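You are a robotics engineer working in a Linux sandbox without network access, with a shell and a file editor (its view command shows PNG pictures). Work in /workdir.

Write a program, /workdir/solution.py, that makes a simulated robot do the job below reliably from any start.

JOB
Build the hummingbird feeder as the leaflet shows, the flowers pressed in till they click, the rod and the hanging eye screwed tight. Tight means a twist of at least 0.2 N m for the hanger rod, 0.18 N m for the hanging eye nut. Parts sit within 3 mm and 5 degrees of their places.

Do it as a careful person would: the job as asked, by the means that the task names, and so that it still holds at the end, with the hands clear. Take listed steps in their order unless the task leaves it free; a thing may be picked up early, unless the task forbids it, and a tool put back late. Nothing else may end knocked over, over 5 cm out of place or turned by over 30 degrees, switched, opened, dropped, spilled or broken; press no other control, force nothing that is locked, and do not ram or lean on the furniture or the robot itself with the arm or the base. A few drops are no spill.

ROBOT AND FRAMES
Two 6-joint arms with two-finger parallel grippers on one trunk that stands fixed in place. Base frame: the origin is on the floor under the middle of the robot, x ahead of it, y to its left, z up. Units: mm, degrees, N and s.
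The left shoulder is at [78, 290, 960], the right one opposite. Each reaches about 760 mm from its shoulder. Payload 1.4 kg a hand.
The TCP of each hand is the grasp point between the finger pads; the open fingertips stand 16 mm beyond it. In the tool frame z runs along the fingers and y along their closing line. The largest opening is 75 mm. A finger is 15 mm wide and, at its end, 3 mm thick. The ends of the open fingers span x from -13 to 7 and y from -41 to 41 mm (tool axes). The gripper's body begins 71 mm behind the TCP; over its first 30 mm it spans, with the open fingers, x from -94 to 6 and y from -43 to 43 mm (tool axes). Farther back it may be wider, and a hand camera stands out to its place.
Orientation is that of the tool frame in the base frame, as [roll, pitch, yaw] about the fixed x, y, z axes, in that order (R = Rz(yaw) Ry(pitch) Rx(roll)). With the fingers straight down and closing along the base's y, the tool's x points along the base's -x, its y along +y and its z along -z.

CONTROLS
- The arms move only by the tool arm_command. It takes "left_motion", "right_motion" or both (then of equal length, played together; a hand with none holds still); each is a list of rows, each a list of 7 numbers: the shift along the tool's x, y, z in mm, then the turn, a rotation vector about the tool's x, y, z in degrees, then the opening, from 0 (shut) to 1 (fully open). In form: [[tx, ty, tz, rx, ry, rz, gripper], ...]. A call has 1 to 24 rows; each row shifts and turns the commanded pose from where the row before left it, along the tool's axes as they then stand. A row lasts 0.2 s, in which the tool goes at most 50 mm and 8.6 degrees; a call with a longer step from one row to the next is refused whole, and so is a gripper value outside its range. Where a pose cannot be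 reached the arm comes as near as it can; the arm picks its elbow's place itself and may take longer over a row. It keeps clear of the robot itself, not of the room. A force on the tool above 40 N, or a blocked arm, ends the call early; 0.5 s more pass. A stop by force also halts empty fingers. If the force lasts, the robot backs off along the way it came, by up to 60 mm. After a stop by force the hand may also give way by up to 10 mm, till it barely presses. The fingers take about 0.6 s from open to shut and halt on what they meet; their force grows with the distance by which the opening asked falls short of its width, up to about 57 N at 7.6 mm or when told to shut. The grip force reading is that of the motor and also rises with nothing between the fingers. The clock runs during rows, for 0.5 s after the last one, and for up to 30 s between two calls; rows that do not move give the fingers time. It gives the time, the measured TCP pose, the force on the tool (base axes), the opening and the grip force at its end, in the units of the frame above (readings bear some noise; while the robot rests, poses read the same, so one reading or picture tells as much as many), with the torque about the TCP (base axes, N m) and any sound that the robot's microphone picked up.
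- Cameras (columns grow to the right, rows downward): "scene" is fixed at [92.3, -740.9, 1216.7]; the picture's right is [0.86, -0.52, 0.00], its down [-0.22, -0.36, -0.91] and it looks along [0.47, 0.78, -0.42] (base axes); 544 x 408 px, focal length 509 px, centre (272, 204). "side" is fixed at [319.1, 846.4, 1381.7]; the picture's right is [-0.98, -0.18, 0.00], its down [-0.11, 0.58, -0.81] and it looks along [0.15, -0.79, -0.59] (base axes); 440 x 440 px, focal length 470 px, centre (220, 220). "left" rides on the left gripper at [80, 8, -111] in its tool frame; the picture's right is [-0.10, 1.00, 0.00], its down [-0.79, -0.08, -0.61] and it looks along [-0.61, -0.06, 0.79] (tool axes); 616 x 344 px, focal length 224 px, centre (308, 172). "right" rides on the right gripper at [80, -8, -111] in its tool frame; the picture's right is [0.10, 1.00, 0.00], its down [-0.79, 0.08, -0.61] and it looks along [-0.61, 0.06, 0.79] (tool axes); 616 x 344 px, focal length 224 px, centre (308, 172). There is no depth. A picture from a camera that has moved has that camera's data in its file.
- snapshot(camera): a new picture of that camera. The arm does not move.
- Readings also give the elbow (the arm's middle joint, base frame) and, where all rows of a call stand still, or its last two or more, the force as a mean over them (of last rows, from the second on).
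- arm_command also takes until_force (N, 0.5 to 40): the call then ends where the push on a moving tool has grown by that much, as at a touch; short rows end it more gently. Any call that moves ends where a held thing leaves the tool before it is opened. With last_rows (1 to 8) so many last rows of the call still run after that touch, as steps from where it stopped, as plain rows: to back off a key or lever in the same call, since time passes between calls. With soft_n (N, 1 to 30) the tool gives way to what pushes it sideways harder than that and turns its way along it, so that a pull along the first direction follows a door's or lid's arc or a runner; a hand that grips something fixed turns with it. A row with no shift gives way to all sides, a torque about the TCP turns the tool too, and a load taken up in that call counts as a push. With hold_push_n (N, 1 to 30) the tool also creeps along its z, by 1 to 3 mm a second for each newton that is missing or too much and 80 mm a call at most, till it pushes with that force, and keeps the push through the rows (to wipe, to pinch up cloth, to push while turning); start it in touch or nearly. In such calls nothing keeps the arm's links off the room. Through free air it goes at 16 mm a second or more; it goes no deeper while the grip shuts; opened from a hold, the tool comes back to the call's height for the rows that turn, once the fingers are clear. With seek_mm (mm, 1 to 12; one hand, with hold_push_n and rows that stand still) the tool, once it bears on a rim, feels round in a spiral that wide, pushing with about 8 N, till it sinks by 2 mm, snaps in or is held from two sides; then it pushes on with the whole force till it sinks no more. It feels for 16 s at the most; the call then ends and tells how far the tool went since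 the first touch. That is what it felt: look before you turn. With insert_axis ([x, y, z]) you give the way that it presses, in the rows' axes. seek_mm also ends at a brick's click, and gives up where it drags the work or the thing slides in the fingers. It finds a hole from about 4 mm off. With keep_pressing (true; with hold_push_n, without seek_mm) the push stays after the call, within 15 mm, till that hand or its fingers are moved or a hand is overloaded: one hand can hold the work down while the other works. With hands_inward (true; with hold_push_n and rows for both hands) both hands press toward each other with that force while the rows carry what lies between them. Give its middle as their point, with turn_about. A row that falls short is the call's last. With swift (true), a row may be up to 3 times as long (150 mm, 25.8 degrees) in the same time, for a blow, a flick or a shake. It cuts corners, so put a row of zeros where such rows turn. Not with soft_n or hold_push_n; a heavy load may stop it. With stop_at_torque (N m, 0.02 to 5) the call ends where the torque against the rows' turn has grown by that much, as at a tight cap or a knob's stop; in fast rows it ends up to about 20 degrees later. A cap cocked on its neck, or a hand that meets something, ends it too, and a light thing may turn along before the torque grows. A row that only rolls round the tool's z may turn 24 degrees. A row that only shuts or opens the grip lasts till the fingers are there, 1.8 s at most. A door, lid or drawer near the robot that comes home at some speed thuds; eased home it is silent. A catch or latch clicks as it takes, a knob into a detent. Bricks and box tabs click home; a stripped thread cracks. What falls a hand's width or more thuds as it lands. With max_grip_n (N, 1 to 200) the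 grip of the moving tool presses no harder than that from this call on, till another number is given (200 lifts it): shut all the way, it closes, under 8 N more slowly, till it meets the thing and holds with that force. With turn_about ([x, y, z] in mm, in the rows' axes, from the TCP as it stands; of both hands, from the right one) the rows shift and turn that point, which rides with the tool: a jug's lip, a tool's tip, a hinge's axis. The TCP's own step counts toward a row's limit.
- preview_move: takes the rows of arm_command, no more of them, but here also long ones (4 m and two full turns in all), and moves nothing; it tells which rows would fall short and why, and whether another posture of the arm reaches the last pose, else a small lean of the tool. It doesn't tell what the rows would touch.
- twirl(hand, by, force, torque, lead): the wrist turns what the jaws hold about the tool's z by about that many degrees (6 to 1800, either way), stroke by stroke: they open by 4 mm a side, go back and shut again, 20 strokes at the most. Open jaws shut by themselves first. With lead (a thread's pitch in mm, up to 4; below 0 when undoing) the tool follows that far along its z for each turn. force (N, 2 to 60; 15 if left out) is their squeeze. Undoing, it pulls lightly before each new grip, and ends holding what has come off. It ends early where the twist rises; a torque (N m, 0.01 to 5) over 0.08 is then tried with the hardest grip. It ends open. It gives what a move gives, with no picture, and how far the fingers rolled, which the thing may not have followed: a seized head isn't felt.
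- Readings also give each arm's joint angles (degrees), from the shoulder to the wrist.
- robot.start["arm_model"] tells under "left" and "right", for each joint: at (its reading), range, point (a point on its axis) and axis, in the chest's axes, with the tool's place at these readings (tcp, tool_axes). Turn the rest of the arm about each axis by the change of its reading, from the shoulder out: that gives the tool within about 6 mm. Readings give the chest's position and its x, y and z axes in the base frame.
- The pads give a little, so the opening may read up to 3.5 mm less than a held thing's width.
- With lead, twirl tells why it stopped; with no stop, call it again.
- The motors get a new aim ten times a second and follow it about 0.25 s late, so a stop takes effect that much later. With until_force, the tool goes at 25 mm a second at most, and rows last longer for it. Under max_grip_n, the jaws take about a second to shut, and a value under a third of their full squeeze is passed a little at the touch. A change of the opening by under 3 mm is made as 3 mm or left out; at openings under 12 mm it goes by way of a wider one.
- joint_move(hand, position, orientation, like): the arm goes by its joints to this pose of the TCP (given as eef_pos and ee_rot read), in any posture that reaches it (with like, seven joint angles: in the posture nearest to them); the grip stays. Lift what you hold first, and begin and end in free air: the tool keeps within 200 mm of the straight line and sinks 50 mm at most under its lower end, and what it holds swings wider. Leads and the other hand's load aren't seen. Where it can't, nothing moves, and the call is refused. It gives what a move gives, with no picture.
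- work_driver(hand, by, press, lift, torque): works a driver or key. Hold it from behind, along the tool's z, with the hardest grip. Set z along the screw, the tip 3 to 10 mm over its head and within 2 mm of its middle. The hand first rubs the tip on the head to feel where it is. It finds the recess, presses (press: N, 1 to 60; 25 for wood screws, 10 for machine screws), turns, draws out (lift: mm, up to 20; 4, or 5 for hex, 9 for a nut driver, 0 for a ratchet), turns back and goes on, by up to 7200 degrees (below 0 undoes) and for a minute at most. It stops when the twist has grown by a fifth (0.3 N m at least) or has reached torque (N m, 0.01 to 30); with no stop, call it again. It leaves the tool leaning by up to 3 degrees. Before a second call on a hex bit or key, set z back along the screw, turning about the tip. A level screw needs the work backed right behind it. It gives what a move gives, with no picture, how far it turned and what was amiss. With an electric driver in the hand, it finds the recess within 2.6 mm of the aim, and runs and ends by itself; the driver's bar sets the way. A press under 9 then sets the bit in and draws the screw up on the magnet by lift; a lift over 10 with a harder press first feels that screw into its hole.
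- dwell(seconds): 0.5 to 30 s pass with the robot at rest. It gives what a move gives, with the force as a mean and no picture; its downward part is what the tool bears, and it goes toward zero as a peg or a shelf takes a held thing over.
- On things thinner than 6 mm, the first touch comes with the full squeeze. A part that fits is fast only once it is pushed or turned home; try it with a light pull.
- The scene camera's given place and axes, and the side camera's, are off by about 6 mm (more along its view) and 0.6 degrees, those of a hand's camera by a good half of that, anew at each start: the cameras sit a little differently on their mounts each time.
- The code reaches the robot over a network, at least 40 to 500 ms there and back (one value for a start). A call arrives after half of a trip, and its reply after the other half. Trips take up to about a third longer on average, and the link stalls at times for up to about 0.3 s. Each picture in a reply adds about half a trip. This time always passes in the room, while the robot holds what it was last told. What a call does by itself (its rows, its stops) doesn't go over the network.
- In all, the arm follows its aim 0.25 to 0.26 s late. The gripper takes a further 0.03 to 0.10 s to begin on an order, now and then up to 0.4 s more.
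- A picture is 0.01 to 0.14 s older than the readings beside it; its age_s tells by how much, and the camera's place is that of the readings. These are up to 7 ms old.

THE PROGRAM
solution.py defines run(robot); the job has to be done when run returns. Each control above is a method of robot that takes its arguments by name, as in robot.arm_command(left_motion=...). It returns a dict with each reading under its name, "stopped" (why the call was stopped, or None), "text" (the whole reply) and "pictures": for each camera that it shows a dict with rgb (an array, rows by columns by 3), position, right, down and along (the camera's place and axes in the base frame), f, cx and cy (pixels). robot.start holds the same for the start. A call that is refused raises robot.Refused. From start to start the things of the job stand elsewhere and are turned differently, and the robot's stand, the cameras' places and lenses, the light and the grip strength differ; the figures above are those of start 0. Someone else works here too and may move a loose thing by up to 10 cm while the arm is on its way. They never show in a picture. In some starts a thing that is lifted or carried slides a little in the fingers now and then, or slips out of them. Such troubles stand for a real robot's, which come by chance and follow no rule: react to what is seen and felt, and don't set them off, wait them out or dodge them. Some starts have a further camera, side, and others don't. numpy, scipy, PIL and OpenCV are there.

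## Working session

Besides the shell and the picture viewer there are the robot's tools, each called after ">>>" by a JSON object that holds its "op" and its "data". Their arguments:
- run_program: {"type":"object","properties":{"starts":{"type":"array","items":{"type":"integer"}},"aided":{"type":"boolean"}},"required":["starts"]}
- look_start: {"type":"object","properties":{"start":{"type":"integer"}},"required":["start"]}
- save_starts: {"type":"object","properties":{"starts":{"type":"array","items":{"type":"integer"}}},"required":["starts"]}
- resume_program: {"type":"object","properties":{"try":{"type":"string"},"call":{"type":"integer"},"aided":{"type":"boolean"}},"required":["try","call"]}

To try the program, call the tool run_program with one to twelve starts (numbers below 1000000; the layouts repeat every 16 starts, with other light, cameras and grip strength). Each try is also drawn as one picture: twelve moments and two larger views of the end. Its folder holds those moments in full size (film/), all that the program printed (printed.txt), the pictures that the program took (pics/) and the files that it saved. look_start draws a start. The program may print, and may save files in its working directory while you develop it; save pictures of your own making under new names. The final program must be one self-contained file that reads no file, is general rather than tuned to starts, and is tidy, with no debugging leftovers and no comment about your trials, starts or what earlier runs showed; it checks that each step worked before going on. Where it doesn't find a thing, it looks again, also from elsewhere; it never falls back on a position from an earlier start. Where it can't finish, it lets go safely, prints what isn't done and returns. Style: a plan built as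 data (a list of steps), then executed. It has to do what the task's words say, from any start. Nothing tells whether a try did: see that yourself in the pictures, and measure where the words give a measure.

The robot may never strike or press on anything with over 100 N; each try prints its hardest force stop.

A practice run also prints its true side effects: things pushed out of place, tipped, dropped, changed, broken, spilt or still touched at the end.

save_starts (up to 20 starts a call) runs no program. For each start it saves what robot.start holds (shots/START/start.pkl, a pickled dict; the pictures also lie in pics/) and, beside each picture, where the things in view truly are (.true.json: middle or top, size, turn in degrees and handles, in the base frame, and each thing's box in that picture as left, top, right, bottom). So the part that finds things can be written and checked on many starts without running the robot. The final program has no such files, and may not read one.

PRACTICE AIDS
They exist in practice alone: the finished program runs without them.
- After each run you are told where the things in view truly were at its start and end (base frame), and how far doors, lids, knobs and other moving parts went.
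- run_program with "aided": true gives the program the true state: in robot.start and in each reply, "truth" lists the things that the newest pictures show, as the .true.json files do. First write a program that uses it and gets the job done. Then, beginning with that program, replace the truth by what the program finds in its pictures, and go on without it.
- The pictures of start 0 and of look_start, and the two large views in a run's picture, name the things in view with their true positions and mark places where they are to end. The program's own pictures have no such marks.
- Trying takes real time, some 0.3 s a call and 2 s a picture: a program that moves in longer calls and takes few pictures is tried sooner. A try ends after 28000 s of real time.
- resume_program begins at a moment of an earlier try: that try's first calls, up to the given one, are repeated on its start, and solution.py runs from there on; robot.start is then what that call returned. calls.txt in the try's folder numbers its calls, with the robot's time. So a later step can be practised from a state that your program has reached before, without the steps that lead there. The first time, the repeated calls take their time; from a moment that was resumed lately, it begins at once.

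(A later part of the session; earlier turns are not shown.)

```bash
cd /workdir/dev; cat src/a_geometry.py src/b_shapes.py src/c_pictures.py
```

```text
"""Builds the hummingbird feeder.

The hand cameras find the parts by fitting their outlines. Every fit also feeds one Kalman filter that
learns where the arms, the cameras and the parts truly are. The plan at the end lists the steps.
Lengths are in mm, angles in degrees; a pose is a 4 x 4 matrix.
"""
from collections import namedtuple
from functools import cached_property, partial

import cv2
import numpy as np
from scipy.spatial import ConvexHull
from scipy.spatial.transform import Rotation

cv2.setNumThreads(1)
UP = np.array([0.0, 0.0, 1.0])


# ---------------------------------------------------------------- geometry

def norm(v):
    return np.linalg.norm(v, axis=-1)


def unit(v):
    return v / (norm(v)[..., None] + 1e-12)


def ramp(x, low, high):
    return np.clip((x - low) / (high - low), 0, 1)


def rot(vector):
    vector = np.array(vector, float)
    return Rotation.from_rotvec(vector.reshape(-1, 3), degrees=True).as_matrix().reshape(vector.shape + (3,))


def turn_of(R):
    return Rotation.from_matrix(R.reshape(-1, 3, 3)).as_rotvec(degrees=True).reshape(R.shape[:-1])


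def nearest_rotation(columns):
    u, _, vt = np.linalg.svd(np.array(columns, float).T)
    return u @ vt


def frame(p=(0, 0, 0), R=np.eye(3)):
    p, R = np.asarray(p, float), np.asarray(R, float)
    T = np.zeros(np.broadcast_shapes(p.shape[:-1], R.shape[:-2]) + (4, 4))
    T[..., :3, :3], T[..., :3, 3], T[..., 3, 3] = R, p, 1
    return T


def spin(angle):
    return frame(R=rot(np.multiply.outer(angle, UP)))


def inv(T):
    R = T[..., :3, :3].swapaxes(-1, -2)
    return frame(-(R @ T[..., :3, 3:])[..., 0], R)


def put(T, points):
    """Points given in the frame T, in the axes that T itself is given in."""
    points = np.asarray(points, float)
    return points @ T[..., :3, :3].swapaxes(-1, -2) + (T[..., None, :3, 3] if points.ndim > 1 else T[..., :3, 3])


def gap(A, B):
    """Shift and turn from pose A to pose B."""
    return np.concatenate([B[..., :3, 3] - A[..., :3, 3], turn_of(B[..., :3, :3] @ A[..., :3, :3].swapaxes(-1, -2))], -1)


def moved(T, step):
    return frame(T[..., :3, 3] + step[..., :3], rot(step[..., 3:]) @ T[..., :3, :3])


def raised(T, height):
    return frame(np.multiply.outer(height, UP)) @ T


def lever(arm):
    """Carries a small shift and turn over to a point that lies arm further on."""
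    M = np.eye(6)
    M[:3, 3:] = np.radians(np.cross(np.eye(3), arm)).T
    return M


def angle(a, b):
    return np.degrees(np.arccos(np.clip((unit(a) * unit(b)).sum(-1), -1, 1)))


def heading(v):
    return np.degrees(np.arctan2(v[..., 1], v[..., 0]))


def around(angles):
    a = np.radians(angles)
    return np.stack([np.cos(a), np.sin(a), 0 * a], -1)


def circle(radius, centre, count):
    """Points of a level circle, with their tangents and outward directions."""
    out = around(np.arange(count) * 360 / count)
    return radius * out + centre, np.cross(UP, out), out


def line(a, b, step):
    a, b = np.array(a, float), np.array(b, float)
    count = int(norm(b - a) / step) + 1
    return a + np.outer((np.arange(count) + 0.5) / count, b - a), np.tile(unit(b - a), (count, 1))


def hidden(profile, eye, points, through=False):
    """Whether a solid turned about z lies between the eye and each point (through: anywhere on that ray)."""
    a = np.asarray(profile, float)
    dr, dz = (np.roll(a, -1, 0) - a).T
    dz = np.where(np.abs(dz) < 1e-3, 1e-3, dz)
    d = points - eye
    r0, r1 = a[:, 0] + dr / dz * (eye[2] - a[:, 1]), dr / dz * d[:, 2:]
    A = (d[:, :2] ** 2).sum(1)[:, None] - r1 ** 2
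    B = (d[:, :2] @ eye[:2])[:, None] - r0 * r1
    D = B * B - A * (eye[:2] @ eye[:2] - r0 ** 2)
    root, A = np.sqrt(np.maximum(D, 0)), np.where(np.abs(A) < 1e-9, 1e-9, A)
    end = np.inf if through else 1 - 1.5 / norm(d)[:, None]
    hit = np.zeros(len(points), bool)
    for t in ((-B - root) / A, (root - B) / A):
        along = (eye[2] + t * d[:, 2:] - a[:, 1]) / dz
        hit |= ((D > 0) & (along >= 0) & (along <= 1) & (t > 0) & (t < end)).any(1)
    return hit


class Block:
    """A convex piece of the gripper."""

    def __init__(self, *sections):
        self.corners = np.array([(x, y, z) for z, xs, ys in sections for x in xs for y in ys], float)
        self.planes = np.unique(ConvexHull(self.corners).equations.round(6), axis=0)

    def distance(self, points):
        return (points @ self.planes[:, :3].T + self.planes[:, 3]).max(-1)

    def hides(self, eye, points, margin):
        outside = self.planes[:, :3] @ eye + self.planes[:, 3] - margin
        if outside.max() < 0:
            return np.zeros(len(points), bool)
        closing = (points - eye) @ self.planes[:, :3].T
        t = -outside / np.where(np.abs(closing) < 1e-9, 1e-9, closing)
        return np.where(closing < 0, t, 0).max(1) < np.where(closing < 0, 1, np.minimum(t, 1)).min(1)


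# ---------------------------------------------------------------- shapes

FINGER = [Block((16, (6.4, -5.5), (0, 2.7)), (-12, (6.5, -29.5), (0, 7.5))),
          Block((-12, (6.5, -29.5), (0, 7.5)), (-32, (7, -50), (0, 16))),
          Block((-32, (7, -50), (0, 16)), (-50, (7, -92), (0, 25)), (-70, (7, -100), (0, 25)))]
PALM = [Block((-68, (6, -94), (-50, 50)), (-101, (6, -94), (-45, 45))),
        Block((-101, (-10, -95), (-36, 36)), (-270, (10, -95), (-50, 50))),
        Block((-103, (70, 91), (-22, 22)), (-122, (-10, 105), (-22, 22)), (-138, (70, 87), (-22, 22)))]
FINGER_EDGES = [([(6.3, 2.8, 14.9), (6.4, 4.7, 4), (6.5, 7.5, -12), (6.9, 12.4, -24.6)], (0.3, 1, 0)),
                ([(-6.1, 0.2, 13.8), (-17.6, 0.2, 0.5), (-36.4, 1.4, -20.1)], (-0.3, -1, 0)),
                ([(5.1, 0.3, 15.6), (-6, 0.3, 15.6)], (0, -1, 0.3)),
                ([(5.8, 0.3, 15), (6.5, 2.2, 15.1)], (1, 0, 1))]
TIP = 16.0
BOARD = 9.0
PORT_RADIUS = 44.0
STEM = [(0, 0), (2.6, 0), (3.8, 1.6), (3.8, 8.3), (8, 8.3), (8, 16), (14.2, 21), (0, 21)]


def skin(profile):
    """The contour of a turned solid, whose profile runs anticlockwise in (r, z)."""
    a = np.asarray(profile, float)
    run = np.roll(a, -1, 0) - a
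    normal = unit(run[:, ::-1] * (1, -1))

    def contour(eye, step):
        found = []
        for (r, z), along, n, before in zip(a, run, normal, np.roll(normal, 1, 0)):
            if r > 0.5 and before[0] * n[1] - before[1] * n[0] > 0:
                P, T, out = circle(r, z * UP, max(10, int(6.3 * r / step)))
                sight = np.c_[((eye - P) * out).sum(1), (eye - P)[:, 2]]
                keep = (sight @ before > 0) != (sight @ n > 0)
                found.append((P[keep], T[keep], out[keep] * (before + n)[0] + UP * (before + n)[1]))
            if n[0] > 0.05 and norm(along) > 0.7 * step:
                c = (r * n[0] - n[1] * (eye[2] - z)) / (n[0] * norm(eye[:2]) + 1e-6)
                for side in (1, -1) if abs(c) < 1 else ():
                    out = around(heading(eye) + side * np.degrees(np.arccos(c)))
                    P, T = line(r * out + z * UP, (r + along[0]) * out + (z + along[1]) * UP, step)
                    found.append((P, T, np.tile(n[0] * out + n[1] * UP, (len(P), 1))))
        P, T, O = map(np.concatenate, zip(*found))
        keep = ~hidden(a, eye, P + 0.3 * O, through=True)
        return P[keep], T[keep], O[keep]
    return contour


def rim(radius, centre, hole=False):
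    """A circular edge that shows from above."""
    def contour(eye, step):
        P, T, O = circle(radius, np.array(centre, float), max(10, int(6.3 * radius / step)))
        keep = np.full(len(P), eye[2] - centre[2] > 0.25 * norm(eye))
        return P[keep], T[keep], O[keep] * (-1 if hole else 1)
    return contour


def wire(radius, path):
    """Both sides of a round bar along path(step)."""
    def contour(eye, step):
        P, T = path(step)[:2]
        out = unit(np.cross(T, eye - P))
        return np.r_[P + radius * out, P - radius * out], np.r_[T, T], np.r_[out, -out]
    return contour


def petals(eye, step):
    """The flower's outline: its petals and, seen from the side, its stem."""
    found = []
    for way in around(np.arange(6) * 60.0):
        P, T, O = circle(7.0, 9.3 * way + (0, 0, 23.2), max(14, int(50 / step)))
        P[:, 2] -= 1.8 * ((O @ eye > 0) == (eye[2] > 22))
        found.append([x[O @ way > 0.35] for x in (P, T, O)])
    if eye[2] < 0.88 * norm(eye):
        P, T, O = skin(STEM)(eye, step)
        clear = ~hidden([(0, 21), (16, 21), (16, 23), (0, 23)], eye, P + O, through=True)
        found.append((P[clear], T[clear], O[clear]))
    P, T, O = map(np.concatenate, zip(*found))
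    keep = ~hidden(STEM, eye, P + O, through=True)
    return P[keep], T[keep], O[keep]


def eye_loop(step):
    P, T, _ = circle(11.0, 0, max(16, int(70 / step)))
    keep = P[:, 1] > -7
    return P[keep][:, [0, 2, 1]] + (0, 0, 26.4), T[keep][:, [0, 2, 1]]


def finger_contours(width):
    def contour(eye, step):
        found = []
        for side in (1, -1):
            for path, out in FINGER_EDGES:
                path = (np.array(path) + (0, width / 2, 0)) * (1, side, 1)
                for a, b in zip(path, path[1:]):
                    P, T = line(a, b, step / 2)
                    found.append((P, T, np.tile(np.multiply(out, (1, side, 1)), (len(P), 1))))
        return map(np.concatenate, zip(*found))
    return [('dark', contour)]


class Shape:
    """A part in its own frame (origin under its middle, z along its axis), as measured in pictures.

    solid is its turned body, bars are (radius, path) besides, contours are (look of the edge, contour),
    symmetry is the turn about z after which it looks the same (0: any turn).
    """

    def __init__(self, colour, solid, contours, bars=(), symmetry=0):
        self.colour, self.solid, self.symmetry = colour, np.array(solid, float), symmetry
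        self.contours = list(contours) + [(colour, wire(*bar)) for bar in bars]
        cloud = [circle(r, z * UP, int(1.1 * r) + 4)[0] for a, b in zip(solid, solid[1:]) for r, z in (a, *line(a, b, 7)[0])]
        self.cloud = np.concatenate(cloud + [path(5)[0] + r * way for r, path in bars for way in (UP, -UP)])
        self.radius, self.height = norm(self.cloud[:, :2]).max(), self.cloud[:, 2].max()
        self.middle, self.size = self.height / 2 * UP, np.hypot(self.radius, self.height / 2)


def make_shapes():
    basin = [(0, 0), (53.4, 0), (64.2, 33.6), (61, 33.6), (52, 3), (9, 3), (7.5, 36), (3.3, 36), (3.3, 67), (0, 68)]
    cover = [(0, 0), (67.5, 0), (67.5, 9), (12.8, 9), (12.8, 27.8), (0, 27.8)]
    hub = [(13.6, 0), (18.6, 0), (18.6, 15.5), (13.6, 15.5)]
    flower = STEM[:-2] + [(15, 21.5), (15, 23), (0, 23)]
    rod = [(0, 0.5), (14.2, 0.5), (14.2, 12), (8, 12), (3.8, 20), (3.8, 72.5), (11.7, 76.8), (11.7, 79.6), (2.8, 79.6),
           (2.7, 138), (0, 138.5)]
    roof = [(0, 0), (74.2, 0), (74.2, 2), (13.4, 24.7), (13.4, 43.2), (0, 43.2)]
    cup = [(0, 0), (23.7, 0), (26.7, 23.7), (8, 23.7), (8, 27.7), (0, 27.7)]
    nut = [(0, 0), (7.2, 0), (7.2, 4.2), (13.1, 4.2), (13.1, 11.8), (0, 11.8)]
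    spokes = [(3.0, lambda step, way=way: line(22 * way + 2.4 * UP, 78 * way + 2.4 * UP, 1.5 * step))
              for way in around(45.0 + 90 * np.arange(4))]
    ports = [('lit', rim(4.1, PORT_RADIUS * way + 9 * UP, hole=True)) for way in around(90.0 * np.arange(4))]
    return {
        'basin': Shape('white', basin, [('white', rim(64.2, (0, 0, 33.6))), ('any', skin([(0, 0), (53.4, 0), (64.2, 33.6), (0, 33.6)])),
                                        ('brass', wire(3.3, lambda step: line((0, 0, 40), (0, 0, 66), step / 2)))]),
        'cover': Shape('red', cover, [('red', skin(cover)), ('any', rim(4.4, (0, 0, 27.8), hole=True))] + ports, symmetry=90),
        'ring': Shape('green', hub, [('green', skin(hub)), ('any', rim(13.4, (0, 0, 15.5), hole=True))],
                      spokes + [(3.3, lambda step: circle(84.7, 2.8 * UP, int(350 / step)))], symmetry=90),
        'flower': Shape('yellow', flower, [('yellow', petals), ('yellow', rim(3.5, (0, 0, 21.6), hole=True))], symmetry=60),
        'rod': Shape('brass', rod, [('brass', skin(rod))]),
        'roof': Shape('red', roof, [('red', skin(roof)), ('any', rim(3.2, (0, 0, 43.2), hole=True))]),
        'cup': Shape('green', cup, [('green', skin(cup)), ('any', rim(23.7, (0, 0, 23.7), hole=True)),
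                                    ('any', rim(8, (0, 0, 27.7))), ('any', rim(3.3, (0, 0, 27.7), hole=True))]),
        'nut': Shape('brass', nut, [('brass', skin(nut))], [(1.7, eye_loop)], symmetry=180),
    }


SHAPES = make_shapes()


# ---------------------------------------------------------------- pictures

def colour_match(colour, rgb):
    """How much each pixel looks like the named colour, from 0 to 1."""
    r, g, b = rgb[..., 0], rgb[..., 1], rgb[..., 2]
    total, hue = r + g + b + 30, (g - b) / (np.maximum(r - b, 0) + 6)
    if colour == 'red':
        return ramp(hue, 0.36, 0.2) * ramp(r - g, 18, 36)
    if colour == 'green':
        return ramp((g - r) / total, 0, 0.06)
    if colour == 'yellow':
        return ramp((g - b) / (r + 10), 0.42, 0.55) * ramp(hue, 0.62, 0.74) * ramp((g - r) / total, 0.05, 0.02)
    return ramp(b / (np.maximum(r, g) + 5), 0.62, 0.76) * ramp(total, 150, 260)


def brassy(rgb, ground):
    """Brass has the hue of wood, but less blue than whatever lies around it."""
    r, g, b = rgb[..., 0], rgb[..., 1], rgb[..., 2]
    hue, bluer = (g - b) / (np.maximum(r - b, 0) + 6), (ground[..., 2] + 5) / (ground[..., 0] + 15) - (b + 5) / (r + 15)
    return ramp(bluer, 0.04, 0.16) * ramp(hue, 0.2, 0.33) * ramp(r - g, -8, 4)


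def yellower(rgb, ground):
    """In shadow a flower turns brown, but it stays yellower than the wood around it."""
    def tint(colour):
        return (colour[..., 1] - colour[..., 2]) / (colour[..., 0] + 20)
    return ramp(tint(rgb) - tint(ground), 0.1, 0.22) * ramp(tint(rgb), 0.36, 0.46) * ramp(rgb[..., 0] - rgb[..., 1], -12, 0)


def leaning(colour, rgb):
    """How far each pixel leans to the named colour, whatever the light; a step of 1 is a clear one."""
    r, g, b = rgb[..., 0], rgb[..., 1], rgb[..., 2]
    total = r + g + b + 20
    if colour == 'red':
        return (r - 2 * g + b) / total / 0.25
    if colour == 'green':
        return (g - r) / total / 0.1
    if colour == 'yellow':
        return (np.minimum(r, g) - b) / total / 0.08
    return (b - r) / total / 0.12


LEAST_LEANING = {'red': 0.4, 'green': -1.0, 'yellow': 1.2, 'white': -1.8}


def edge_match(look, inside, outside):
    """How much the colours on the two sides look like such an edge, from 0 to 1."""
    if look in ('dark', 'lit'):
        brighter = np.log((outside.sum(-1) + 40) / (inside.sum(-1) + 40))
        return ramp(brighter, 0.1, 0.6) if look == 'dark' else ramp(-brighter, 0.03, 0.25)
    contrast = ramp(norm(inside - outside) / np.sqrt(np.minimum(inside.sum(-1) + outside.sum(-1) + 60, 500) / 500), 8, 45)
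    if look == 'any':
        return 0.7 * contrast
    if look == 'brass':
        return contrast * (0.35 + 0.65 * brassy(inside, outside)) * (1 - 0.8 * brassy(outside, inside))
    lean = leaning(look, inside)
    step = np.maximum(ramp(lean - leaning(look, outside), 0.25, 1), 0.35 * contrast * ramp(lean - leaning(look, outside), -0.4, 0))
    return np.maximum(colour_match(look, inside) - colour_match(look, outside), step * ramp(lean - LEAST_LEANING[look], 0, 0.6))


Outline = namedtuple('Outline', 'points tangents outward looks')


def whole_outline(contours, eye, spacing):
    """Points on the contours as the eye sees them, spacing (radians) apart."""
    found = [(*contour(eye, spacing * norm(eye)), look) for look, contour in contours]
    return Outline(*(np.concatenate([piece[i] for piece in found]) for i in range(3)),
                   np.concatenate([np.full(len(piece[0]), piece[3]) for piece in found]))


class Picture:
    """One picture of a hand's camera. Points are given in the camera's axes."""

    def __init__(self, camera, data):
        self.camera, self.rgb, self.f = camera, data['rgb'].astype(np.float32), data['f']
        self.centre, self.size = np.array([data['cx'], data['cy']]) - 0.5, np.array(self.rgb.shape[1::-1])

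    @cached_property
    def smooth(self):
        return cv2.GaussianBlur(self.rgb, (0, 0), 0.7)

    @cached_property
    def ground(self):
        return cv2.medianBlur(self.smooth.astype(np.uint8), 61).astype(np.float32)

    def pixel(self, points):
        return self.centre + self.f * points[..., :2] / np.maximum(points[..., 2:], 1)

    def ray(self, pixel):
        return unit(np.append((pixel - self.centre) / self.f, 1))

    def within(self, points, border=4):
        pixel = self.pixel(points)
        return (points[..., 2] > 20) & ((pixel > border) & (pixel < self.size - 1 - border)).all(-1)

    def sample(self, pixel, exact=False):
        image, how = (self.rgb, cv2.INTER_CUBIC) if exact else (self.smooth, cv2.INTER_LINEAR)
        return np.maximum(cv2.remap(image, pixel.astype(np.float32), None, how, borderMode=cv2.BORDER_REPLICATE), 0)

    def normals(self, C, outline):
        points = put(C, outline.points)
        pixel = self.pixel(points)
        along, out = (self.pixel(points + 0.1 * way @ C[:3, :3].T) - pixel for way in (outline.tangents, outline.outward))
        normal = unit(along[:, ::-1] * (-1, 1))
        return points, pixel, normal * np.sign((out * normal).sum(1))[:, None]

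    def scores(self, C, outline, shifts, spread):
        """How well the outline, at pose C and moved by each of the shifts, lies on edges."""
        points, _, normal = self.normals(C, outline)
        points = points + shifts[:, None]
        pixel, seen = self.pixel(points), self.within(points)
        inside, outside = self.sample(pixel - spread * normal), self.sample(pixel + spread * normal)
        total = sum((edge_match(look, inside[:, k], outside[:, k]) * seen[:, k]).sum(1)
                    for look in set(outline.looks) for k in [outline.looks == look])
        return total / np.maximum(seen.sum(1), 0.6 * len(normal))

    def edges(self, pixel, normal, looks, reach):
        """Along each normal, the offset of the best edge within reach (pixels) and how good it is."""
        offsets = np.arange(-reach - 2, reach + 2.1, 0.5)
        strip, beside = pixel[:, None] + offsets[:, None] * normal[:, None], 0.7 * normal[:, None, ::-1] * (-1, 1)
        rgb = (self.sample(strip + beside, True) + self.sample(strip - beside, True)) / 2
        slope = norm(rgb[:, 2:] - rgb[:, :-2])
        before, at, after = slope[:, 2:-4], slope[:, 3:-3], slope[:, 4:-2]
        match = np.zeros(at.shape)
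        for look in set(looks):
            k = looks == look
            match[k] = edge_match(look, rgb[k, 1:-7], rgb[k, 7:-1])
        match *= (at >= before) & (at > after)
        best = np.arange(len(at)), (match * at / (at + 20) * np.exp(-0.5 * (offsets[4:-4] / reach) ** 2)).argmax(1)
        a, b, c = before[best], at[best], after[best]
        return offsets[4:-4][best[1]] + np.clip(0.25 * (a - c) / np.minimum(a - 2 * b + c, -1e-6), -0.5, 0.5), match[best]

    def blobs(self, colour):
        """Middle pixel and area of each patch of a colour, the largest first."""
        if colour == 'brass':
            match = brassy(self.smooth, self.ground) * ramp(norm(self.smooth - self.ground), 25, 45) * (self.ground[..., 0] > 50)
        else:
            match = colour_match(colour, self.smooth)
        on_wood = self.ground[..., 0] > 1.3 * self.ground[..., 2] + 15
        if colour == 'yellow':
            match = np.maximum(match, yellower(self.smooth, self.ground) * on_wood)
        if colour == 'green':
            match = np.maximum(match, ramp(leaning(colour, self.smooth), -0.3, 0.5) * ramp(self.smooth[..., 1] - self.smooth[..., 2], 1, 6) * on_wood)
        mask = cv2.morphologyEx((match > 0.5).astype(np.uint8), cv2.MORPH_CLOSE, np.ones((3, 3)))
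        _, _, stats, middles = cv2.connectedComponentsWithStats(mask)
        return [(middles[i], stats[i, 4]) for i in np.argsort(-stats[:, 4]) if i and stats[i, 4] > 12]

    def detail(self, pixel, radius):
        """How much the brightness changes around a pixel in the direction in which it changes least."""
        patch = cv2.getRectSubPix(self.smooth.sum(-1), (2 * int(radius) + 3,) * 2, tuple(pixel))
        slopes = np.reshape(np.gradient(np.log(patch + 40)), (2, -1))
        return np.sqrt(np.linalg.eigvalsh(slopes @ slopes.T / slopes.shape[1])[0]) * np.sqrt(radius / 8)
```

```bash
cd /workdir/dev; cat src/d_world.py src/e_arm.py
```

```text
# ---------------------------------------------------------------- what is where

Fit = namedtuple('Fit', 'state rows misses quality count')


class Body:
    """A camera or a part: an uncertain pose in the frame of its parent (None: the room)."""

    def __init__(self, world, parent, base, doubt, kind=None):
        self.world, self.parent, self.base, self.kind = world, parent, base, kind
        self.at = world.unknowns(doubt)
        self.known = self.sure = self.fitted = self.level = False

    @property
    def shape(self):
        return SHAPES[self.kind]

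    @property
    def local(self):
        return moved(self.base, self.world.state[self.at])

    @property
    def pose(self):
        return self.parent.pose @ self.local if self.parent else self.local

    @property
    def place(self):
        return self.pose[:3, 3]

    def jacobian(self):
        above = self.parent.pose if self.parent else np.eye(4)
        J = lever(self.place - above[:3, 3]) @ self.parent.jacobian() if self.parent else np.zeros((6, len(self.world.state)))
        J[:, self.at] += np.kron(np.eye(2), above[:3, :3])
        return J

    def put_at(self, local, doubt=None):
        self.base, self.world.state[self.at] = local, 0
        if doubt is not None:
            self.world.spread[self.at] = self.world.spread[:, self.at] = 0
            self.loosen(doubt)

    def loosen(self, doubt):
        self.world.spread[self.at, self.at] += np.square(doubt)

    def hand_to(self, parent):
        """From now on it moves with another parent."""
        pose, J = self.pose, self.jacobian()
        self.parent = parent
        self.put_at(inv(parent.pose) @ pose if parent else pose)
        now = self.jacobian()
        own, now[:, self.at] = now[:, self.at].copy(), 0
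        F = np.eye(len(self.world.state))
        F[self.at] = own.T @ (J - now)
        self.world.spread = F @ self.world.spread @ F.T


class World:
    """A Kalman filter over the errors of the arms, the mounts of the cameras and the poses of the parts."""

    def __init__(self):
        self.state, self.spread, self.arms, self.parts = np.zeros(0), np.zeros((0, 0)), [], {}
        self.table, self.leads = self.unknowns([12.0], [735.0]), []

    def unknowns(self, doubt, guess=0.0):
        at = len(self.state) + np.arange(len(doubt))
        self.state, self.spread = np.r_[self.state, guess + np.zeros(len(at))], np.pad(self.spread, (0, len(at)))
        self.spread[at, at] = np.square(doubt)
        return at

    @property
    def board(self):
        return self.state[self.table[0]] + BOARD

    def things(self):
        return [part for part in self.parts.values() if part.known]

    def gain(self, rows, spread):
        return np.linalg.solve(rows @ spread @ rows.T + np.eye(len(rows)), rows @ spread).T

    def learn(self, rows, misses):
        """Takes in that rows times the change of the state should be misses, give or take 1."""
        K = self.gain(rows, self.spread)
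        self.state = self.state + K @ misses
        self.spread = self.spread - K @ rows @ self.spread
        self.spread = (self.spread + self.spread.T) / 2

    def surprise(self, rows, misses):
        return misses @ np.linalg.solve(rows @ self.spread @ rows.T + np.eye(len(rows)), misses)

    def seen_from(self, camera, body):
        """The body's pose in the camera's axes, and how that changes with the state."""
        eye, pose = camera.pose, body.pose
        G = body.jacobian() - lever(pose[:3, 3] - eye[:3, 3]) @ camera.jacobian()
        return inv(eye) @ pose, np.kron(np.eye(2), eye[:3, :3].T) @ G

    def past_parts(self, eye, points, skip):
        """Which of the points no part but skip hides from the eye."""
        clear, sight = np.ones(len(points), bool), unit(points - eye)
        for part in self.things():
            pose = part.pose
            if part is not skip and norm(np.cross(put(pose, part.shape.middle) - eye, sight)).min() < part.shape.size:
                back = inv(pose)
                clear &= ~hidden(part.shape.solid, put(back, eye), put(back, points))
        return clear

    def in_sight(self, eye, points, skip):
        """Which of the points no gripper and no other part hides from the eye."""
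        clear = self.past_parts(eye, points, skip)
        for arm in self.arms if not isinstance(skip, Arm) else ():
            for pose, block in arm.blocks():
                back = inv(pose)
                clear &= ~block.hides(put(back, eye), put(back, points), 1.2)
        return clear

    def outline(self, picture, body, step):
        """The body's contours that the picture should show, a point every step pixels."""
        eye, pose = picture.camera.pose, body.pose
        local = put(inv(pose), eye[:3, 3])
        contours = finger_contours(body.width) if isinstance(body, Arm) else body.shape.contours
        P, T, O, looks = whole_outline(contours, local, step / picture.f)
        keep = picture.within(put(inv(eye) @ pose, P))
        if keep.any():
            keep &= self.in_sight(eye[:3, 3], put(pose, P + 0.5 * O), body)
            if not isinstance(body, Arm):
                keep &= ~hidden(body.shape.solid, local, P + 0.8 * O + 1.5 * unit(local - P))
        return Outline(P[keep], T[keep], O[keep], looks[keep]), keep.mean()

    def search(self, picture, body, spread):
        """Moves the state to where the outline lies best on edges, over the range that the spread allows."""
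        C, G = self.seen_from(picture.camera, body)
        outline, _ = self.outline(picture, body, 4)
        if len(outline.points) < 6:
            return 0
        middle = outline.points.mean(0)
        p = put(C, middle)
        J = picture.f / p[2] * np.c_[np.eye(2), -p[:2] / p[2]]
        carry = (lever(p - C[:3, 3]) @ G)[:3]
        S = J @ carry @ spread @ carry.T @ J.T
        reach = np.clip(2.5 * np.sqrt(np.diag(S)), 1, 70)
        stride = max(1.0, np.sqrt(reach.prod()) / 14)
        grid = np.stack(np.meshgrid(*(np.arange(-(r // stride), r // stride + 1) * stride for r in reach)), -1).reshape(-1, 2)
        K = spread @ carry.T @ J.T @ np.linalg.inv(S + 1e-6 * np.eye(2))
        thinned = Outline(*(x[::len(outline.points) // 70 + 1] for x in outline))
        score = picture.scores(C, thinned, grid @ (carry @ K).T, max(1.4, 0.7 * stride))
        self.state = self.state + K @ grid[(score * (1 - 0.1 * norm(grid / reach) ** 2)).argmax()]
        return reach.max()

    def refine(self, picture, body, start, spread, reaches):
        """Draws the outline onto the edges near it; start and spread tell what was believed before."""
        for i, reach in enumerate(reaches):
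            if i == 0 or reach != reaches[i - 1]:
                outline, _ = self.outline(picture, body, 3.5 if reach > 2 else 2.5)
            if len(outline.points) < 8:
                return None
            C, G = self.seen_from(picture.camera, body)
            P, pixel, normal = picture.normals(C, outline)
            offset, match = picture.edges(pixel, normal, outline.looks, reach)
            pull = picture.f / P[:, 2:] * np.c_[normal, -(normal * P[:, :2]).sum(1) / P[:, 2]]
            J = np.c_[pull, np.radians(np.cross(P - C[:3, 3], pull)), np.ones(len(P))]
            middle, scale = P.mean(0), max(0.003, 0.25 / norm(pixel - pixel.mean(0)).mean())
            floor = np.diag([0.1, 0.1, 0.1, 0.4, 0.4, 0.4]) ** 2 + np.pad(np.outer(middle, middle) * scale ** 2, (0, 3))
            floor = lever(C[:3, 3] - middle) @ floor @ lever(C[:3, 3] - middle).T
            sure, left = min(1, 30 / (match.sum() + 1e-6)) / (0.15 * reach) ** 2, offset
            for _ in range(3):
                weight = match * sure / (1 + (left / (0.3 * reach)) ** 2)
                H, g = J.T @ (weight[:, None] * J), J.T @ (weight * offset)
                H[6, 6] += 1 / 0.25 ** 2
                values, vectors = np.linalg.eigh(H[:6, :6] - np.outer(H[:6, 6], H[6, :6]) / H[6, 6])
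                values = np.sqrt(np.maximum(values, 1e-9))
                A = (vectors * values).T
                soften = np.linalg.inv(np.linalg.cholesky(np.eye(6) + A @ floor @ A.T))
                rows = soften @ A @ G
                misses = soften @ (vectors.T @ (g[:6] - H[:6, 6] * g[6] / H[6, 6]) / values) + rows @ (self.state - start)
                state = start + self.gain(rows, spread) @ misses
                left = offset - J[:, :6] @ G @ (state - self.state)
            self.state = state
        good = match * (np.abs(left) < 1.0)
        return Fit(state, rows, misses, good.mean(), good.sum())

    def turn_to_fit(self, picture, part):
        """The turn about its axis at which a part's outline fits best."""
        C = inv(picture.camera.pose) @ part.pose
        turns = np.arange(-0.5, 0.5, 3 / part.shape.symmetry / (1 if part.shape.radius > 50 else 0.3)) * part.shape.symmetry
        outlines = (whole_outline(part.shape.contours, inv(C @ spin(turn))[:3, 3], 3 / picture.f) for turn in turns)
        return turns[np.argmax([picture.scores(C @ spin(turn), outline, np.zeros((1, 3)), 1.3)[0]
                                for turn, outline in zip(turns, outlines)])]

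    def best_of(self, body, trials, least, enough):
        """Keeps what the best of the trials makes of the body, if its quality is over least. Returns that quality, or 0."""
        best = start = least, body.base, self.state, self.spread
        for trial in trials:
            body.base, self.state, self.spread = start[1], start[2].copy(), start[3].copy()
            best = max(best, (trial(), body.base, self.state, self.spread), key=lambda outcome: outcome[0])
            if best[0] > enough:
                break
        body.base, self.state, self.spread = best[1:]
        return 0.0 if best is start else best[0]

    def track(self, picture, body, slack=2.0, least=0.35):
        """Measures a body near where it is believed to be, allowing that it has moved by slack. Returns the quality, or 0."""
        if self.outline(picture, body, 8)[1] < 0.2:
            return 0.0
        start, spread = self.state.copy(), self.spread.copy()
        give = np.zeros(len(start))
        if not isinstance(body, Arm):
            loose = body.parent if body.fitted else body
            give[loose.at] = np.square(slack * np.array([1, 1, 0.15, 0.1, 0.1, 1] if loose.parent is None else [1] * 6))
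        vague = self.search(picture, body, spread + np.diag(give)) > 20
        fit = self.refine(picture, body, start, spread + np.diag(give), (9, 9, 4, 4, 2, 2)[0 if vague else 2:])
        self.state = start
        if fit is None or fit.quality < least or fit.count < 6:
            return 0.0
        if self.surprise(fit.rows, fit.misses) > 16:
            self.spread = spread + np.diag(give)
            if self.surprise(fit.rows, fit.misses) > 40:
                self.spread = spread
                return 0.0
        self.learn(fit.rows, fit.misses)
        return fit.quality


# ---------------------------------------------------------------- arms

JOINTS = [0, 1, 3, 4, 5, 6]
LEAST_BEND = 28.5


def read_pose(reading, side):
    return frame(reading[side + '_eef_pos'], Rotation.from_euler('xyz', reading[side + '_ee_rot'], degrees=True).as_matrix())


class Chain:
    """An arm as its motors know it. Takes one set of joint angles or many."""

    def __init__(self, start, side):
        model, chest = start['arm_model'][side], np.array(start['chest position'], float)
        self.zero, self.limits = np.array(model['at'])[JOINTS], np.array(model['range'], float)[JOINTS].T
        self.limits[0, 2] = LEAST_BEND
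        self.points, self.axes = np.array(model['point'])[JOINTS] + chest, unit(np.array(model['axis'])[JOINTS])
        self.tool = frame(model['tcp'] + chest, nearest_rotation(model['tool_axes']))
        self.twists = np.zeros((6, 4, 4))
        self.twists[:, :3, :3] = np.cross(np.eye(3), self.axes[:, None])
        self.twists[:, :3, 3] = np.cross(self.points, self.axes)

    def links(self, q):
        """The tool's pose, and a point and the axis of each joint."""
        a = np.radians(q - self.zero)[..., None, None]
        E = np.eye(4) + np.sin(a) * self.twists + (1 - np.cos(a)) * (self.twists @ self.twists)
        for i in range(1, 6):
            E[..., i, :, :] = E[..., i - 1, :, :] @ E[..., i, :, :]
        R = E[..., :3, :3]
        return E[..., 5, :, :] @ self.tool, (R @ self.points[..., None])[..., 0] + E[..., :3, 3], (R @ self.axes[..., None])[..., 0]

    def jacobian(self, q):
        T, points, axes = self.links(q)
        return T, np.concatenate([np.radians(np.cross(axes, T[..., None, :3, 3] - points)), axes], -1).swapaxes(-1, -2)

    def loads(self, q):
        """How hard the gripper's weight pulls on each joint."""
        T, points, axes = self.links(q)
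        return (np.cross(put(T, (-40, 0, -80))[..., None, :] - points, -UP) * axes).sum(-1) / 160

    def solve(self, T, q):
        """Joint angles near q for the pose, and by how much they miss it."""
        q = np.broadcast_to(np.maximum(q, self.limits[0] - 12), T.shape[:-2] + (6,))
        for _ in range(14):
            F, J = self.jacobian(q)
            miss = gap(F, T)
            if np.abs(miss).max() < 2e-3:
                break
            Jt = J.swapaxes(-1, -2)
            step = np.linalg.solve(Jt @ J + 1e-3 * np.eye(6), Jt @ miss[..., None])[..., 0]
            q = q + step * np.minimum(1, 35 / (np.abs(step).max(-1, keepdims=True) + 1e-9))
            q = np.clip(q, self.limits[0] - 12, self.limits[1] + 12)
        return q, np.abs(miss).max(-1)


class Arm:
    """An arm as it truly stands: its joints are offset, have play and bend under the gripper's weight."""
    PLAY = np.array([0.12, 0.06, 0.06, 0.08, 0.1, 0.15])

    def __init__(self, world, start, side):
        self.world, self.side, self.chain = world, side, Chain(start, side)
        self.offset = world.unknowns([1.0, 1.0, 1.0, 1.8, 1.8, 4.0])
        self.play = world.unknowns(self.PLAY)
        self.bend = world.unknowns([0, 0.12, 0.12, 0.3, 0.4, 0], np.array([0, 0.05, 0.08, 0.7, 0.5, 0]))
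        self.shoulder = Body(world, None, frame(self.chain.points[0]), [2, 2, 2, 0.6, 0.6, 0])
        picture = start['pictures'][side]
        eye = frame(picture['position'], nearest_rotation([picture['right'], picture['down'], picture['along']]))
        self.camera = Body(world, self, inv(read_pose(start, side)) @ eye, [3, 3, 3, 0.35, 0.35, 0.35])
        self.q = self.chain.zero
        self.read(start)
        world.arms.append(self)

    def read(self, reading):
        """Takes in a reading; the tool's pose in it is finer than its joint angles."""
        q = np.array(reading[self.side + '_joint angles'])[JOINTS]
        T, J = self.chain.jacobian(q)
        weight = np.array([0.3, 0.3, 0.3, 1, 1, 1])
        J = weight[:, None] * J
        q = q + np.linalg.solve(J.T @ J + np.eye(6), J.T @ (weight * gap(T, read_pose(reading, self.side))))
        travel, world = np.abs(q - self.q), self.world
        kept = np.ones(len(world.state))
        kept[self.play] = np.exp(-np.maximum(travel - 0.04, 0) / 1.0)
        world.state, world.spread = world.state * kept, world.spread * np.outer(kept, kept)
        world.spread[self.play, self.play] += self.PLAY ** 2 * (1 - kept[self.play] ** 2)
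        world.spread[self.offset, self.offset] += 4e-5 * travel
        self.q, self.load, self.width, self.memo = q, self.chain.loads(q), reading[self.side + '_grip_width'], None

    def errors(self, load):
        state = self.world.state
        return state[self.offset] + state[self.play] + state[self.bend] * load

    @property
    def mount(self):
        return self.shoulder.local @ inv(self.shoulder.base)

    def pose_at(self, q):
        return self.mount @ self.chain.links(q + self.errors(self.chain.loads(q)))[0]

    def kinematics(self):
        key = self.world.state[self.offset[0]:self.shoulder.at[-1] + 1].tobytes()
        if self.memo is None or self.memo[0] != key:
            T, J = self.chain.jacobian(self.q + self.errors(self.load))
            self.memo = key, self.mount @ T, J
        return self.memo[1:]

    @property
    def pose(self):
        return self.kinematics()[0]

    def jacobian(self):
        T, by_joint = self.kinematics()
        J = lever(T[:3, 3] - self.shoulder.place) @ self.shoulder.jacobian()
        J[:, self.offset] = J[:, self.play] = by_joint
        J[:, self.bend] = by_joint * self.load
        return J

    def solve(self, T, near=None):
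        """Joint readings that put the tool truly at T, and how far they stay from the joints' ends."""
        q, miss = self.chain.solve(inv(self.mount) @ T, self.q if near is None else near)
        q = q - self.errors(self.chain.loads(q - self.errors(0)))
        room = np.minimum(q - self.chain.limits[0], self.chain.limits[1] - q).min(-1)
        return q, np.where(miss < 0.1, room, -99.0)

    def blocks(self, pose=None, width=None):
        pose, width = self.pose if pose is None else pose, self.width if width is None else width
        jaws = [pose @ frame((0, side * width / 2, 0), np.diag([1.0, side, 1.0])) for side in (1, -1)]
        return [(jaw, block) for jaw in jaws for block in FINGER] + [(pose, block) for block in PALM]
```

```bash
cd /workdir/dev; cat src/f_finding.py; cat devlib.py; cat e5.py; cat mk.sh fk.sh; ls
```

```text
# ---------------------------------------------------------------- finding the parts

FLOWERS = ['flower 1', 'flower 2', 'flower 3', 'flower 4']
PARTS = ['basin', 'ring', 'cover', 'roof', 'cup', *FLOWERS, 'rod', 'nut']
TABLE = np.array([(230, -620), (790, 760)])

Stance = namedtuple('Stance', 'tilt lift give seen')
STANCES = {'basin': [Stance(0, 0, 3, 34)], 'ring': [Stance(0, 0, 4, 8)], 'cover': [Stance(0, 0, 4, 14)],
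           'roof': [Stance(0, 0, 4, 21)], 'cup': [Stance(0, 0, 10, 14)], 'flower': [Stance(0, 0, 3, 21), Stance(61, 3, 5, 21)],
           'rod': [Stance(0, 0, 2, 30), Stance(0, 0, 2, 8)], 'nut': [Stance(90, 12, 10, 10)]}
PATCH = {'basin': (2500, 22000, 650), 'ring': (900, 6000, 650), 'cover': (3500, 22000, 650), 'roof': (3500, 26000, 650),
         'cup': (600, 4500, 560), 'flower': (250, 1500, 520), 'rod': (350, 3000, 560), 'nut': (100, 1200, 520)}


def height_rows(world, part):
    rows = part.jacobian()[2:3].copy()
    rows[0, world.table] -= 1
    return rows


def settle(world, part):
    """Uses that a loose part stands level on the board or on the table, once the pictures leave no doubt."""
    if part.level or part.parent:
        return
    pose, J = part.pose, part.jacobian()
    stance = min(STANCES[part.kind], key=lambda stance: abs(stance.tilt - angle(pose[:3, 2], UP)))
    if stance.tilt == 0:
        rows, misses = J[3:5] / 0.15, np.degrees(np.cross(pose[:3, 2], UP))[:2] / 0.15
        if world.surprise(rows, misses) > 12:
            return
        world.learn(rows, misses)
    rows = height_rows(world, part)
    above, doubt = part.place[2] - stance.lift - world.board, np.sqrt(rows @ world.spread @ rows.T).item()
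    for level in (0, -BOARD):
        if abs(above - level) < 2.5 * doubt + 0.7 and (doubt < 1.6 or level == 0 and part.shape.radius > 50):
            give = 0.25 if stance.tilt == 0 else 1.0
            world.learn(rows / give, np.array([level - above]) / give)
            part.level = True
            return


def patch_point(world, picture, pixel, height):
    eye = picture.camera.pose
    ray = eye[:3, :3] @ picture.ray(pixel)
    return eye[:3, 3] + ray * (world.board + height - eye[2, 3]) / min(ray[2], -1e-3)


def resting_pose(world, picture, pixel, stance, turn):
    R = rot(turn * UP) @ rot((stance.tilt, 0, 0))
    return frame(patch_point(world, picture, pixel, stance.lift + R[2, 2] * stance.seen) - R[:, 2] * stance.seen, R)


def try_stance(world, picture, part, pixel, stance, turn):
    """Fits the part to a patch, supposing that it rests in that stance. Returns how well that went."""
    turning = 12 if stance.tilt else 4 if part.shape.symmetry else 0
    part.put_at(resting_pose(world, picture, pixel, stance, turn), [40, 40, 40, stance.give, stance.give, turning])
    world.learn(height_rows(world, part) / 4, np.array([-0.5]))
    start, near = world.state.copy(), np.zeros(len(world.state))
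    near[part.at[:2]] = (0.25 * part.shape.size + 1) ** 2
    world.search(picture, part, np.diag(near))
    if part.shape.radius > 50:
        start = world.state.copy()
        world.refine(picture, part, start, world.spread, (9, 9, 5))
    if part.shape.symmetry and not stance.tilt:
        part.base = part.base @ spin(world.turn_to_fit(picture, part))
    fit = world.refine(picture, part, start, world.spread, (4, 4, 2, 2))
    if fit is None or world.outline(picture, part, 8)[1] < 0.45:
        return 0.0
    world.state = start
    doubt = 0.012 * world.surprise(fit.rows, fit.misses) + 0.12 * ramp(norm(part.place - picture.camera.place), 200, 400) * (stance.tilt > 0)
    world.learn(fit.rows, fit.misses)
    return fit.quality - doubt


def likely_turns(world, picture, part, pixel, stance):
    """The two most likely headings of a part that lies on its side."""
    turns, scores = np.arange(0, 360, 15.0), []
    shifts = np.stack(np.meshgrid(*[np.arange(-9, 9.1, 1.5)] * 2, 0), -1).reshape(-1, 3) @ picture.camera.pose[:3, :3]
    for turn in turns:
        C = inv(picture.camera.pose) @ resting_pose(world, picture, pixel, stance, turn)
        scores.append(picture.scores(C, whole_outline(part.shape.contours, inv(C)[:3, 3], 3 / picture.f), shifts, 1.3).max())
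    first = np.argmax(scores)
    return turns[first], turns[np.argmax(np.where(np.abs((turns - turns[first] + 180) % 360 - 180) > 40, scores, 0))]


def stances(world, picture, part, pixel):
    """A trial for each way in which the part may rest at that pixel."""
    for stance in STANCES[part.kind]:
        for turn in likely_turns(world, picture, part, pixel, stance) if stance.tilt else (0,):
            yield partial(try_stance, world, picture, part, pixel, stance, turn)


def explained(world, picture, pixel, colour):
    """Whether a patch belongs to a part that is already accounted for."""
    eye = picture.camera.pose
    ray = eye[:3, :3] @ picture.ray(pixel)
    for part in world.things():
        alike = colour in (part.shape.colour, 'brass') and (part.kind, colour) != ('ring', 'brass')
        if part.sure and alike or (part.kind, colour) == ('rod', 'yellow'):
            if norm(np.cross(put(part.pose, part.shape.cloud) - eye[:3, 3], ray)).min() < 7 or (
                    part.kind == 'ring' and norm(np.cross(part.place - eye[:3, 3], ray)) < 30):
                return True
    return False


def patches(world, picture, part):
    """The patches in the picture whose colour, size and place suit the part."""
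    low, high, farthest = PATCH[part.kind]
    for pixel, area in picture.blobs(part.shape.colour):
        point = patch_point(world, picture, pixel, 15)
        distance = norm(point - picture.camera.place)
        area = area * (distance / picture.f) ** 2 * picture.ray(pixel)[2] ** 3
        if (not low < area < high or distance > farthest or (point[:2] < TABLE[0]).any() or (point[:2] > TABLE[1]).any()
                or explained(world, picture, pixel, part.shape.colour)):
            continue
        if part.kind != 'nut' or (picture.detail(pixel, 14 * picture.f / distance) > 0.05
                                  and world.in_sight(picture.camera.place, point + 12 * around([0, 120, 240]), part).all()):
            yield pixel, point


def find(world, picture):
    """Looks all over the picture for the loose parts whose place is not sure. Poor fits are kept as leads."""
    def missing(kind):
        return [part for part in world.parts.values() if part.kind == kind and not part.sure and part.parent is None]

    for kinds in (['basin'], ['ring'], ['cover', 'roof'], ['cup'], ['rod'], ['flower'], ['nut']):
        options = []
        for part in [part for kind in kinds for part in missing(kind)[:1]]:
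            before = part.base, world.state, world.spread
            for pixel, point in patches(world, picture, part):
                score = world.best_of(part, stances(world, picture, part, pixel), 0, 0.78)
                part.base, world.state, world.spread = before
                options.append((score - (0.001 * norm((point - part.place)[:2]) if part.known else 0), part.kind, pixel, point))
        for score, kind, pixel, point in sorted(options, key=lambda option: -option[0]):
            if missing(kind) and not explained(world, picture, pixel, SHAPES[kind].colour):
                part = min(missing(kind), key=lambda part: norm(part.place - point) if part.known else 60)
                if score > 0.6 and world.best_of(part, stances(world, picture, part, pixel), 0.5, 0.78):
                    part.known, part.sure, part.level = True, True, False
                    settle(world, part)
                else:
                    world.leads.append((score, kind, point))
import pickle, time, os
np.set_printoptions(precision=1,suppress=True,linewidth=200)
NAME={'basin':'nectar basin','cover':'feeder cover','ring':'perch ring','roof':'feeder rain roof','cup':'ant moat cup','rod':'hanger rod','nut':'hanging eye nut','flower':'flower port'}
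import sys,io,traceback
START=int(os.getcwd().split('start')[-1].split('_')[0]) if 'start' in os.getcwd() else 0
T0=time.time(); LIMIT=7200
class _P(pickle.Pickler):
    def persistent_id(s,o):
        if isinstance(o,Rec): return 'robot'
        if isinstance(o,type) and o.__name__ in globals() and globals()[o.__name__] is o and o.__module__==Rec.__module__: return o.__name__
class _U(pickle.Unpickler):
    def persistent_load(s,i): return s.robot if i=='robot' else globals()[i]
def dumps(o):
    f=io.BytesIO(); _P(f).dump(o); return f.getvalue()
def loads(b,robot=None):
    u=_U(io.BytesIO(b)); u.robot=robot; return u.load()
class Rec:
    def __init__(s,robot,n=0): s.robot=robot; s.start=robot.start; s.Refused=robot.Refused; s.n=n; s.b=None; s.t=robot.start.get('time',0); s.truth=None; s.f=open('log.pkl','wb'); s.txt=open('log.txt','w'); s.w(('start',0,None,{k:v for k,v in robot.start.items()},None))
    def w(s,x): pickle.dump(x,s.f); s.f.flush()
    def say(s,*a): print(f'[{s.n} {s.t:.0f}]',*a,file=s.txt,flush=True)
    def __getattr__(s,k):
        def call(**kw):
            if time.time()-T0>LIMIT: raise Timeout()
            pre=dumps(s.b) if k=='snapshot' and s.b and kw['camera']!='scene' else None
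            r=getattr(s.robot,k)(**kw); s.n+=1; s.t=r.get('time',s.t); s.truth=r.get('truth',s.truth); s.w((k,s.n,kw,r,pre))
            if r.get('stopped'): s.say('STOPPED',r['stopped'])
            for l in r['text'].split('\n'):
                if 'sound' in l or 'heard' in l: s.say('SOUND',l)
            return r
        return call
    def mark(s,name): open(f'ck_{name}.pkl','wb').write(pickle.dumps((s.n,dumps(s.b)))); s.say('CHECKPOINT',name,'real',round(time.time()-T0),'cpu',round(time.process_time()))
    def true(s,*kinds,fresh=True):
        if fresh: s.snapshot(camera='scene')
        b=[np.array(t['centre']) for t in s.truth if t['name']==NAME['basin']]; o=[]
        for t in s.truth:
            for k in kinds:
                if t['name']==NAME[k]:
                    d=np.array(t['centre'])-(b[0]*[1,1,0]+[0,0,744] if b and k!='basin' else 0)
                    if k!='flower' or norm(d[:2])<70: o.append(f"{k} {d.astype(int).tolist()} yaw {t['yaw']:.0f} tilt {t['tilt']}")
        return ' | '.join(o)
def resume(robot,path):
    n,b=pickle.load(open(path,'rb')); R=Rec(robot,n); R.b=loads(b,R); return R,R.b
def fresh(robot):
    R=Rec(robot); R.b=Builder(R); return R,R.b
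def fmt(x): return np.round(x,1).tolist() if isinstance(x,np.ndarray) else round(float(x),2) if isinstance(x,(float,np.floating)) else x
def _tr(s,*a,quiet=False,true=None):
    R=s.robot
    if true and R.truth: a+=('TRUE',R.true(true,'basin',*(['ring'] if true in THREADED else [])))
    R.say('      .' if quiet else '   ',*map(fmt,a))
Looker.trace=Hand.trace=_tr
def rel(b,p):
    d=inv(b.basin.pose)@p.pose; return np.round(np.r_[d[:3,3],angle(d[:3,2],UP),heading(p.pose[:3,0])],1).tolist()
class Timeout(BaseException): pass
def attempt(R,b,name,f,*a,tries=3):
    for k in range(tries):
        try:
            r=f(*a); R.mark(name); return r
        except Trouble as e:
            R.say('TROUBLE',name,e); os.path.exists('trouble.pkl') or open('trouble.pkl','wb').write(dumps(b))
            try: b.recover()
            except Trouble as e: R.say('TROUBLE in recover',e)
    raise Trouble('gave up '+name)
import traceback
START=int(os.getcwd().split('start')[-1].split('_')[0]) if 'start' in os.getcwd() else 0
def attempt(R,b,name,f,*a,tries=3):
    for k in range(tries):
        try:
            r=f(*a); R.mark(name); return r
        except Trouble as e:
            R.say('TROUBLE',name,e); os.path.exists('trouble.pkl') or open('trouble.pkl','wb').write(dumps(b)); b.recover()
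    raise Trouble('gave up '+name)
def run(robot):
    R,b=fresh(robot)
    try:
        b.survey(); R.mark('survey')
        attempt(R,b,'cover',b.fit,'cover'); attempt(R,b,'space',b.clear_space); attempt(R,b,'ring',b.fit,'ring')
        for i in range(4): attempt(R,b,f'flower{i}',b.click_in)
        m=attempt(R,b,'rod',b.screw_on,'rod'); attempt(R,b,'roddown',b.run_down,m); b.recover()
        attempt(R,b,'roof',b.fit,'roof'); attempt(R,b,'cup',b.fit,'cup')
        m=attempt(R,b,'nut',b.screw_on,'nut'); attempt(R,b,'nutdown',b.run_down,m); b.recover()
    except Exception: R.say(traceback.format_exc())
#!/bin/bash
cd /workdir/dev; cat src/[a-y]_*.py devlib.py $1 > ../solution.py; python3 -c "import ast;ast.parse(open('/workdir/solution.py').read())"
#!/bin/bash
# fk.sh eN.py layouts... : compact dry runs
cd /workdir/dev; KEYS=${KEYS:-'TROUBLE,relay,stroke ,fetch nut,spare -'} python3 fake.py "$@" 2>&1 | grep -v "spare -[0-3]\.\|spare -0" | sed 's/np.float64//g; s/ before.*//; s/^\[[0-9 ]*\] *//' | cut -c1-130 | uniq | awk '{printf "%s; ", $0} /^==/{print ""}'
an1.py
an3.py
an4.py
cal0.py
cal1.py
cal2.py
cal3.py
cal3r.py
cal4.py
cal5.py
core.py
devlib.py
dv.py
e1.py
e2.py
e3.py
e4.py
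e5.py
e6.py
ed.py
fake.py
fing.py
fk.sh
id.pkl
id1.py
id2.py
id3.py
jd.py
kin0.py
layouts.pkl
lg
m1.py
mk.sh
mos.py
nutdata.py
show2.py
src
src_v2
src_v3
t1.py
t2.py
t3.py
t4.py
v0.py
x1.py
x2.py
x3.py
x4.py
xlib.py
```

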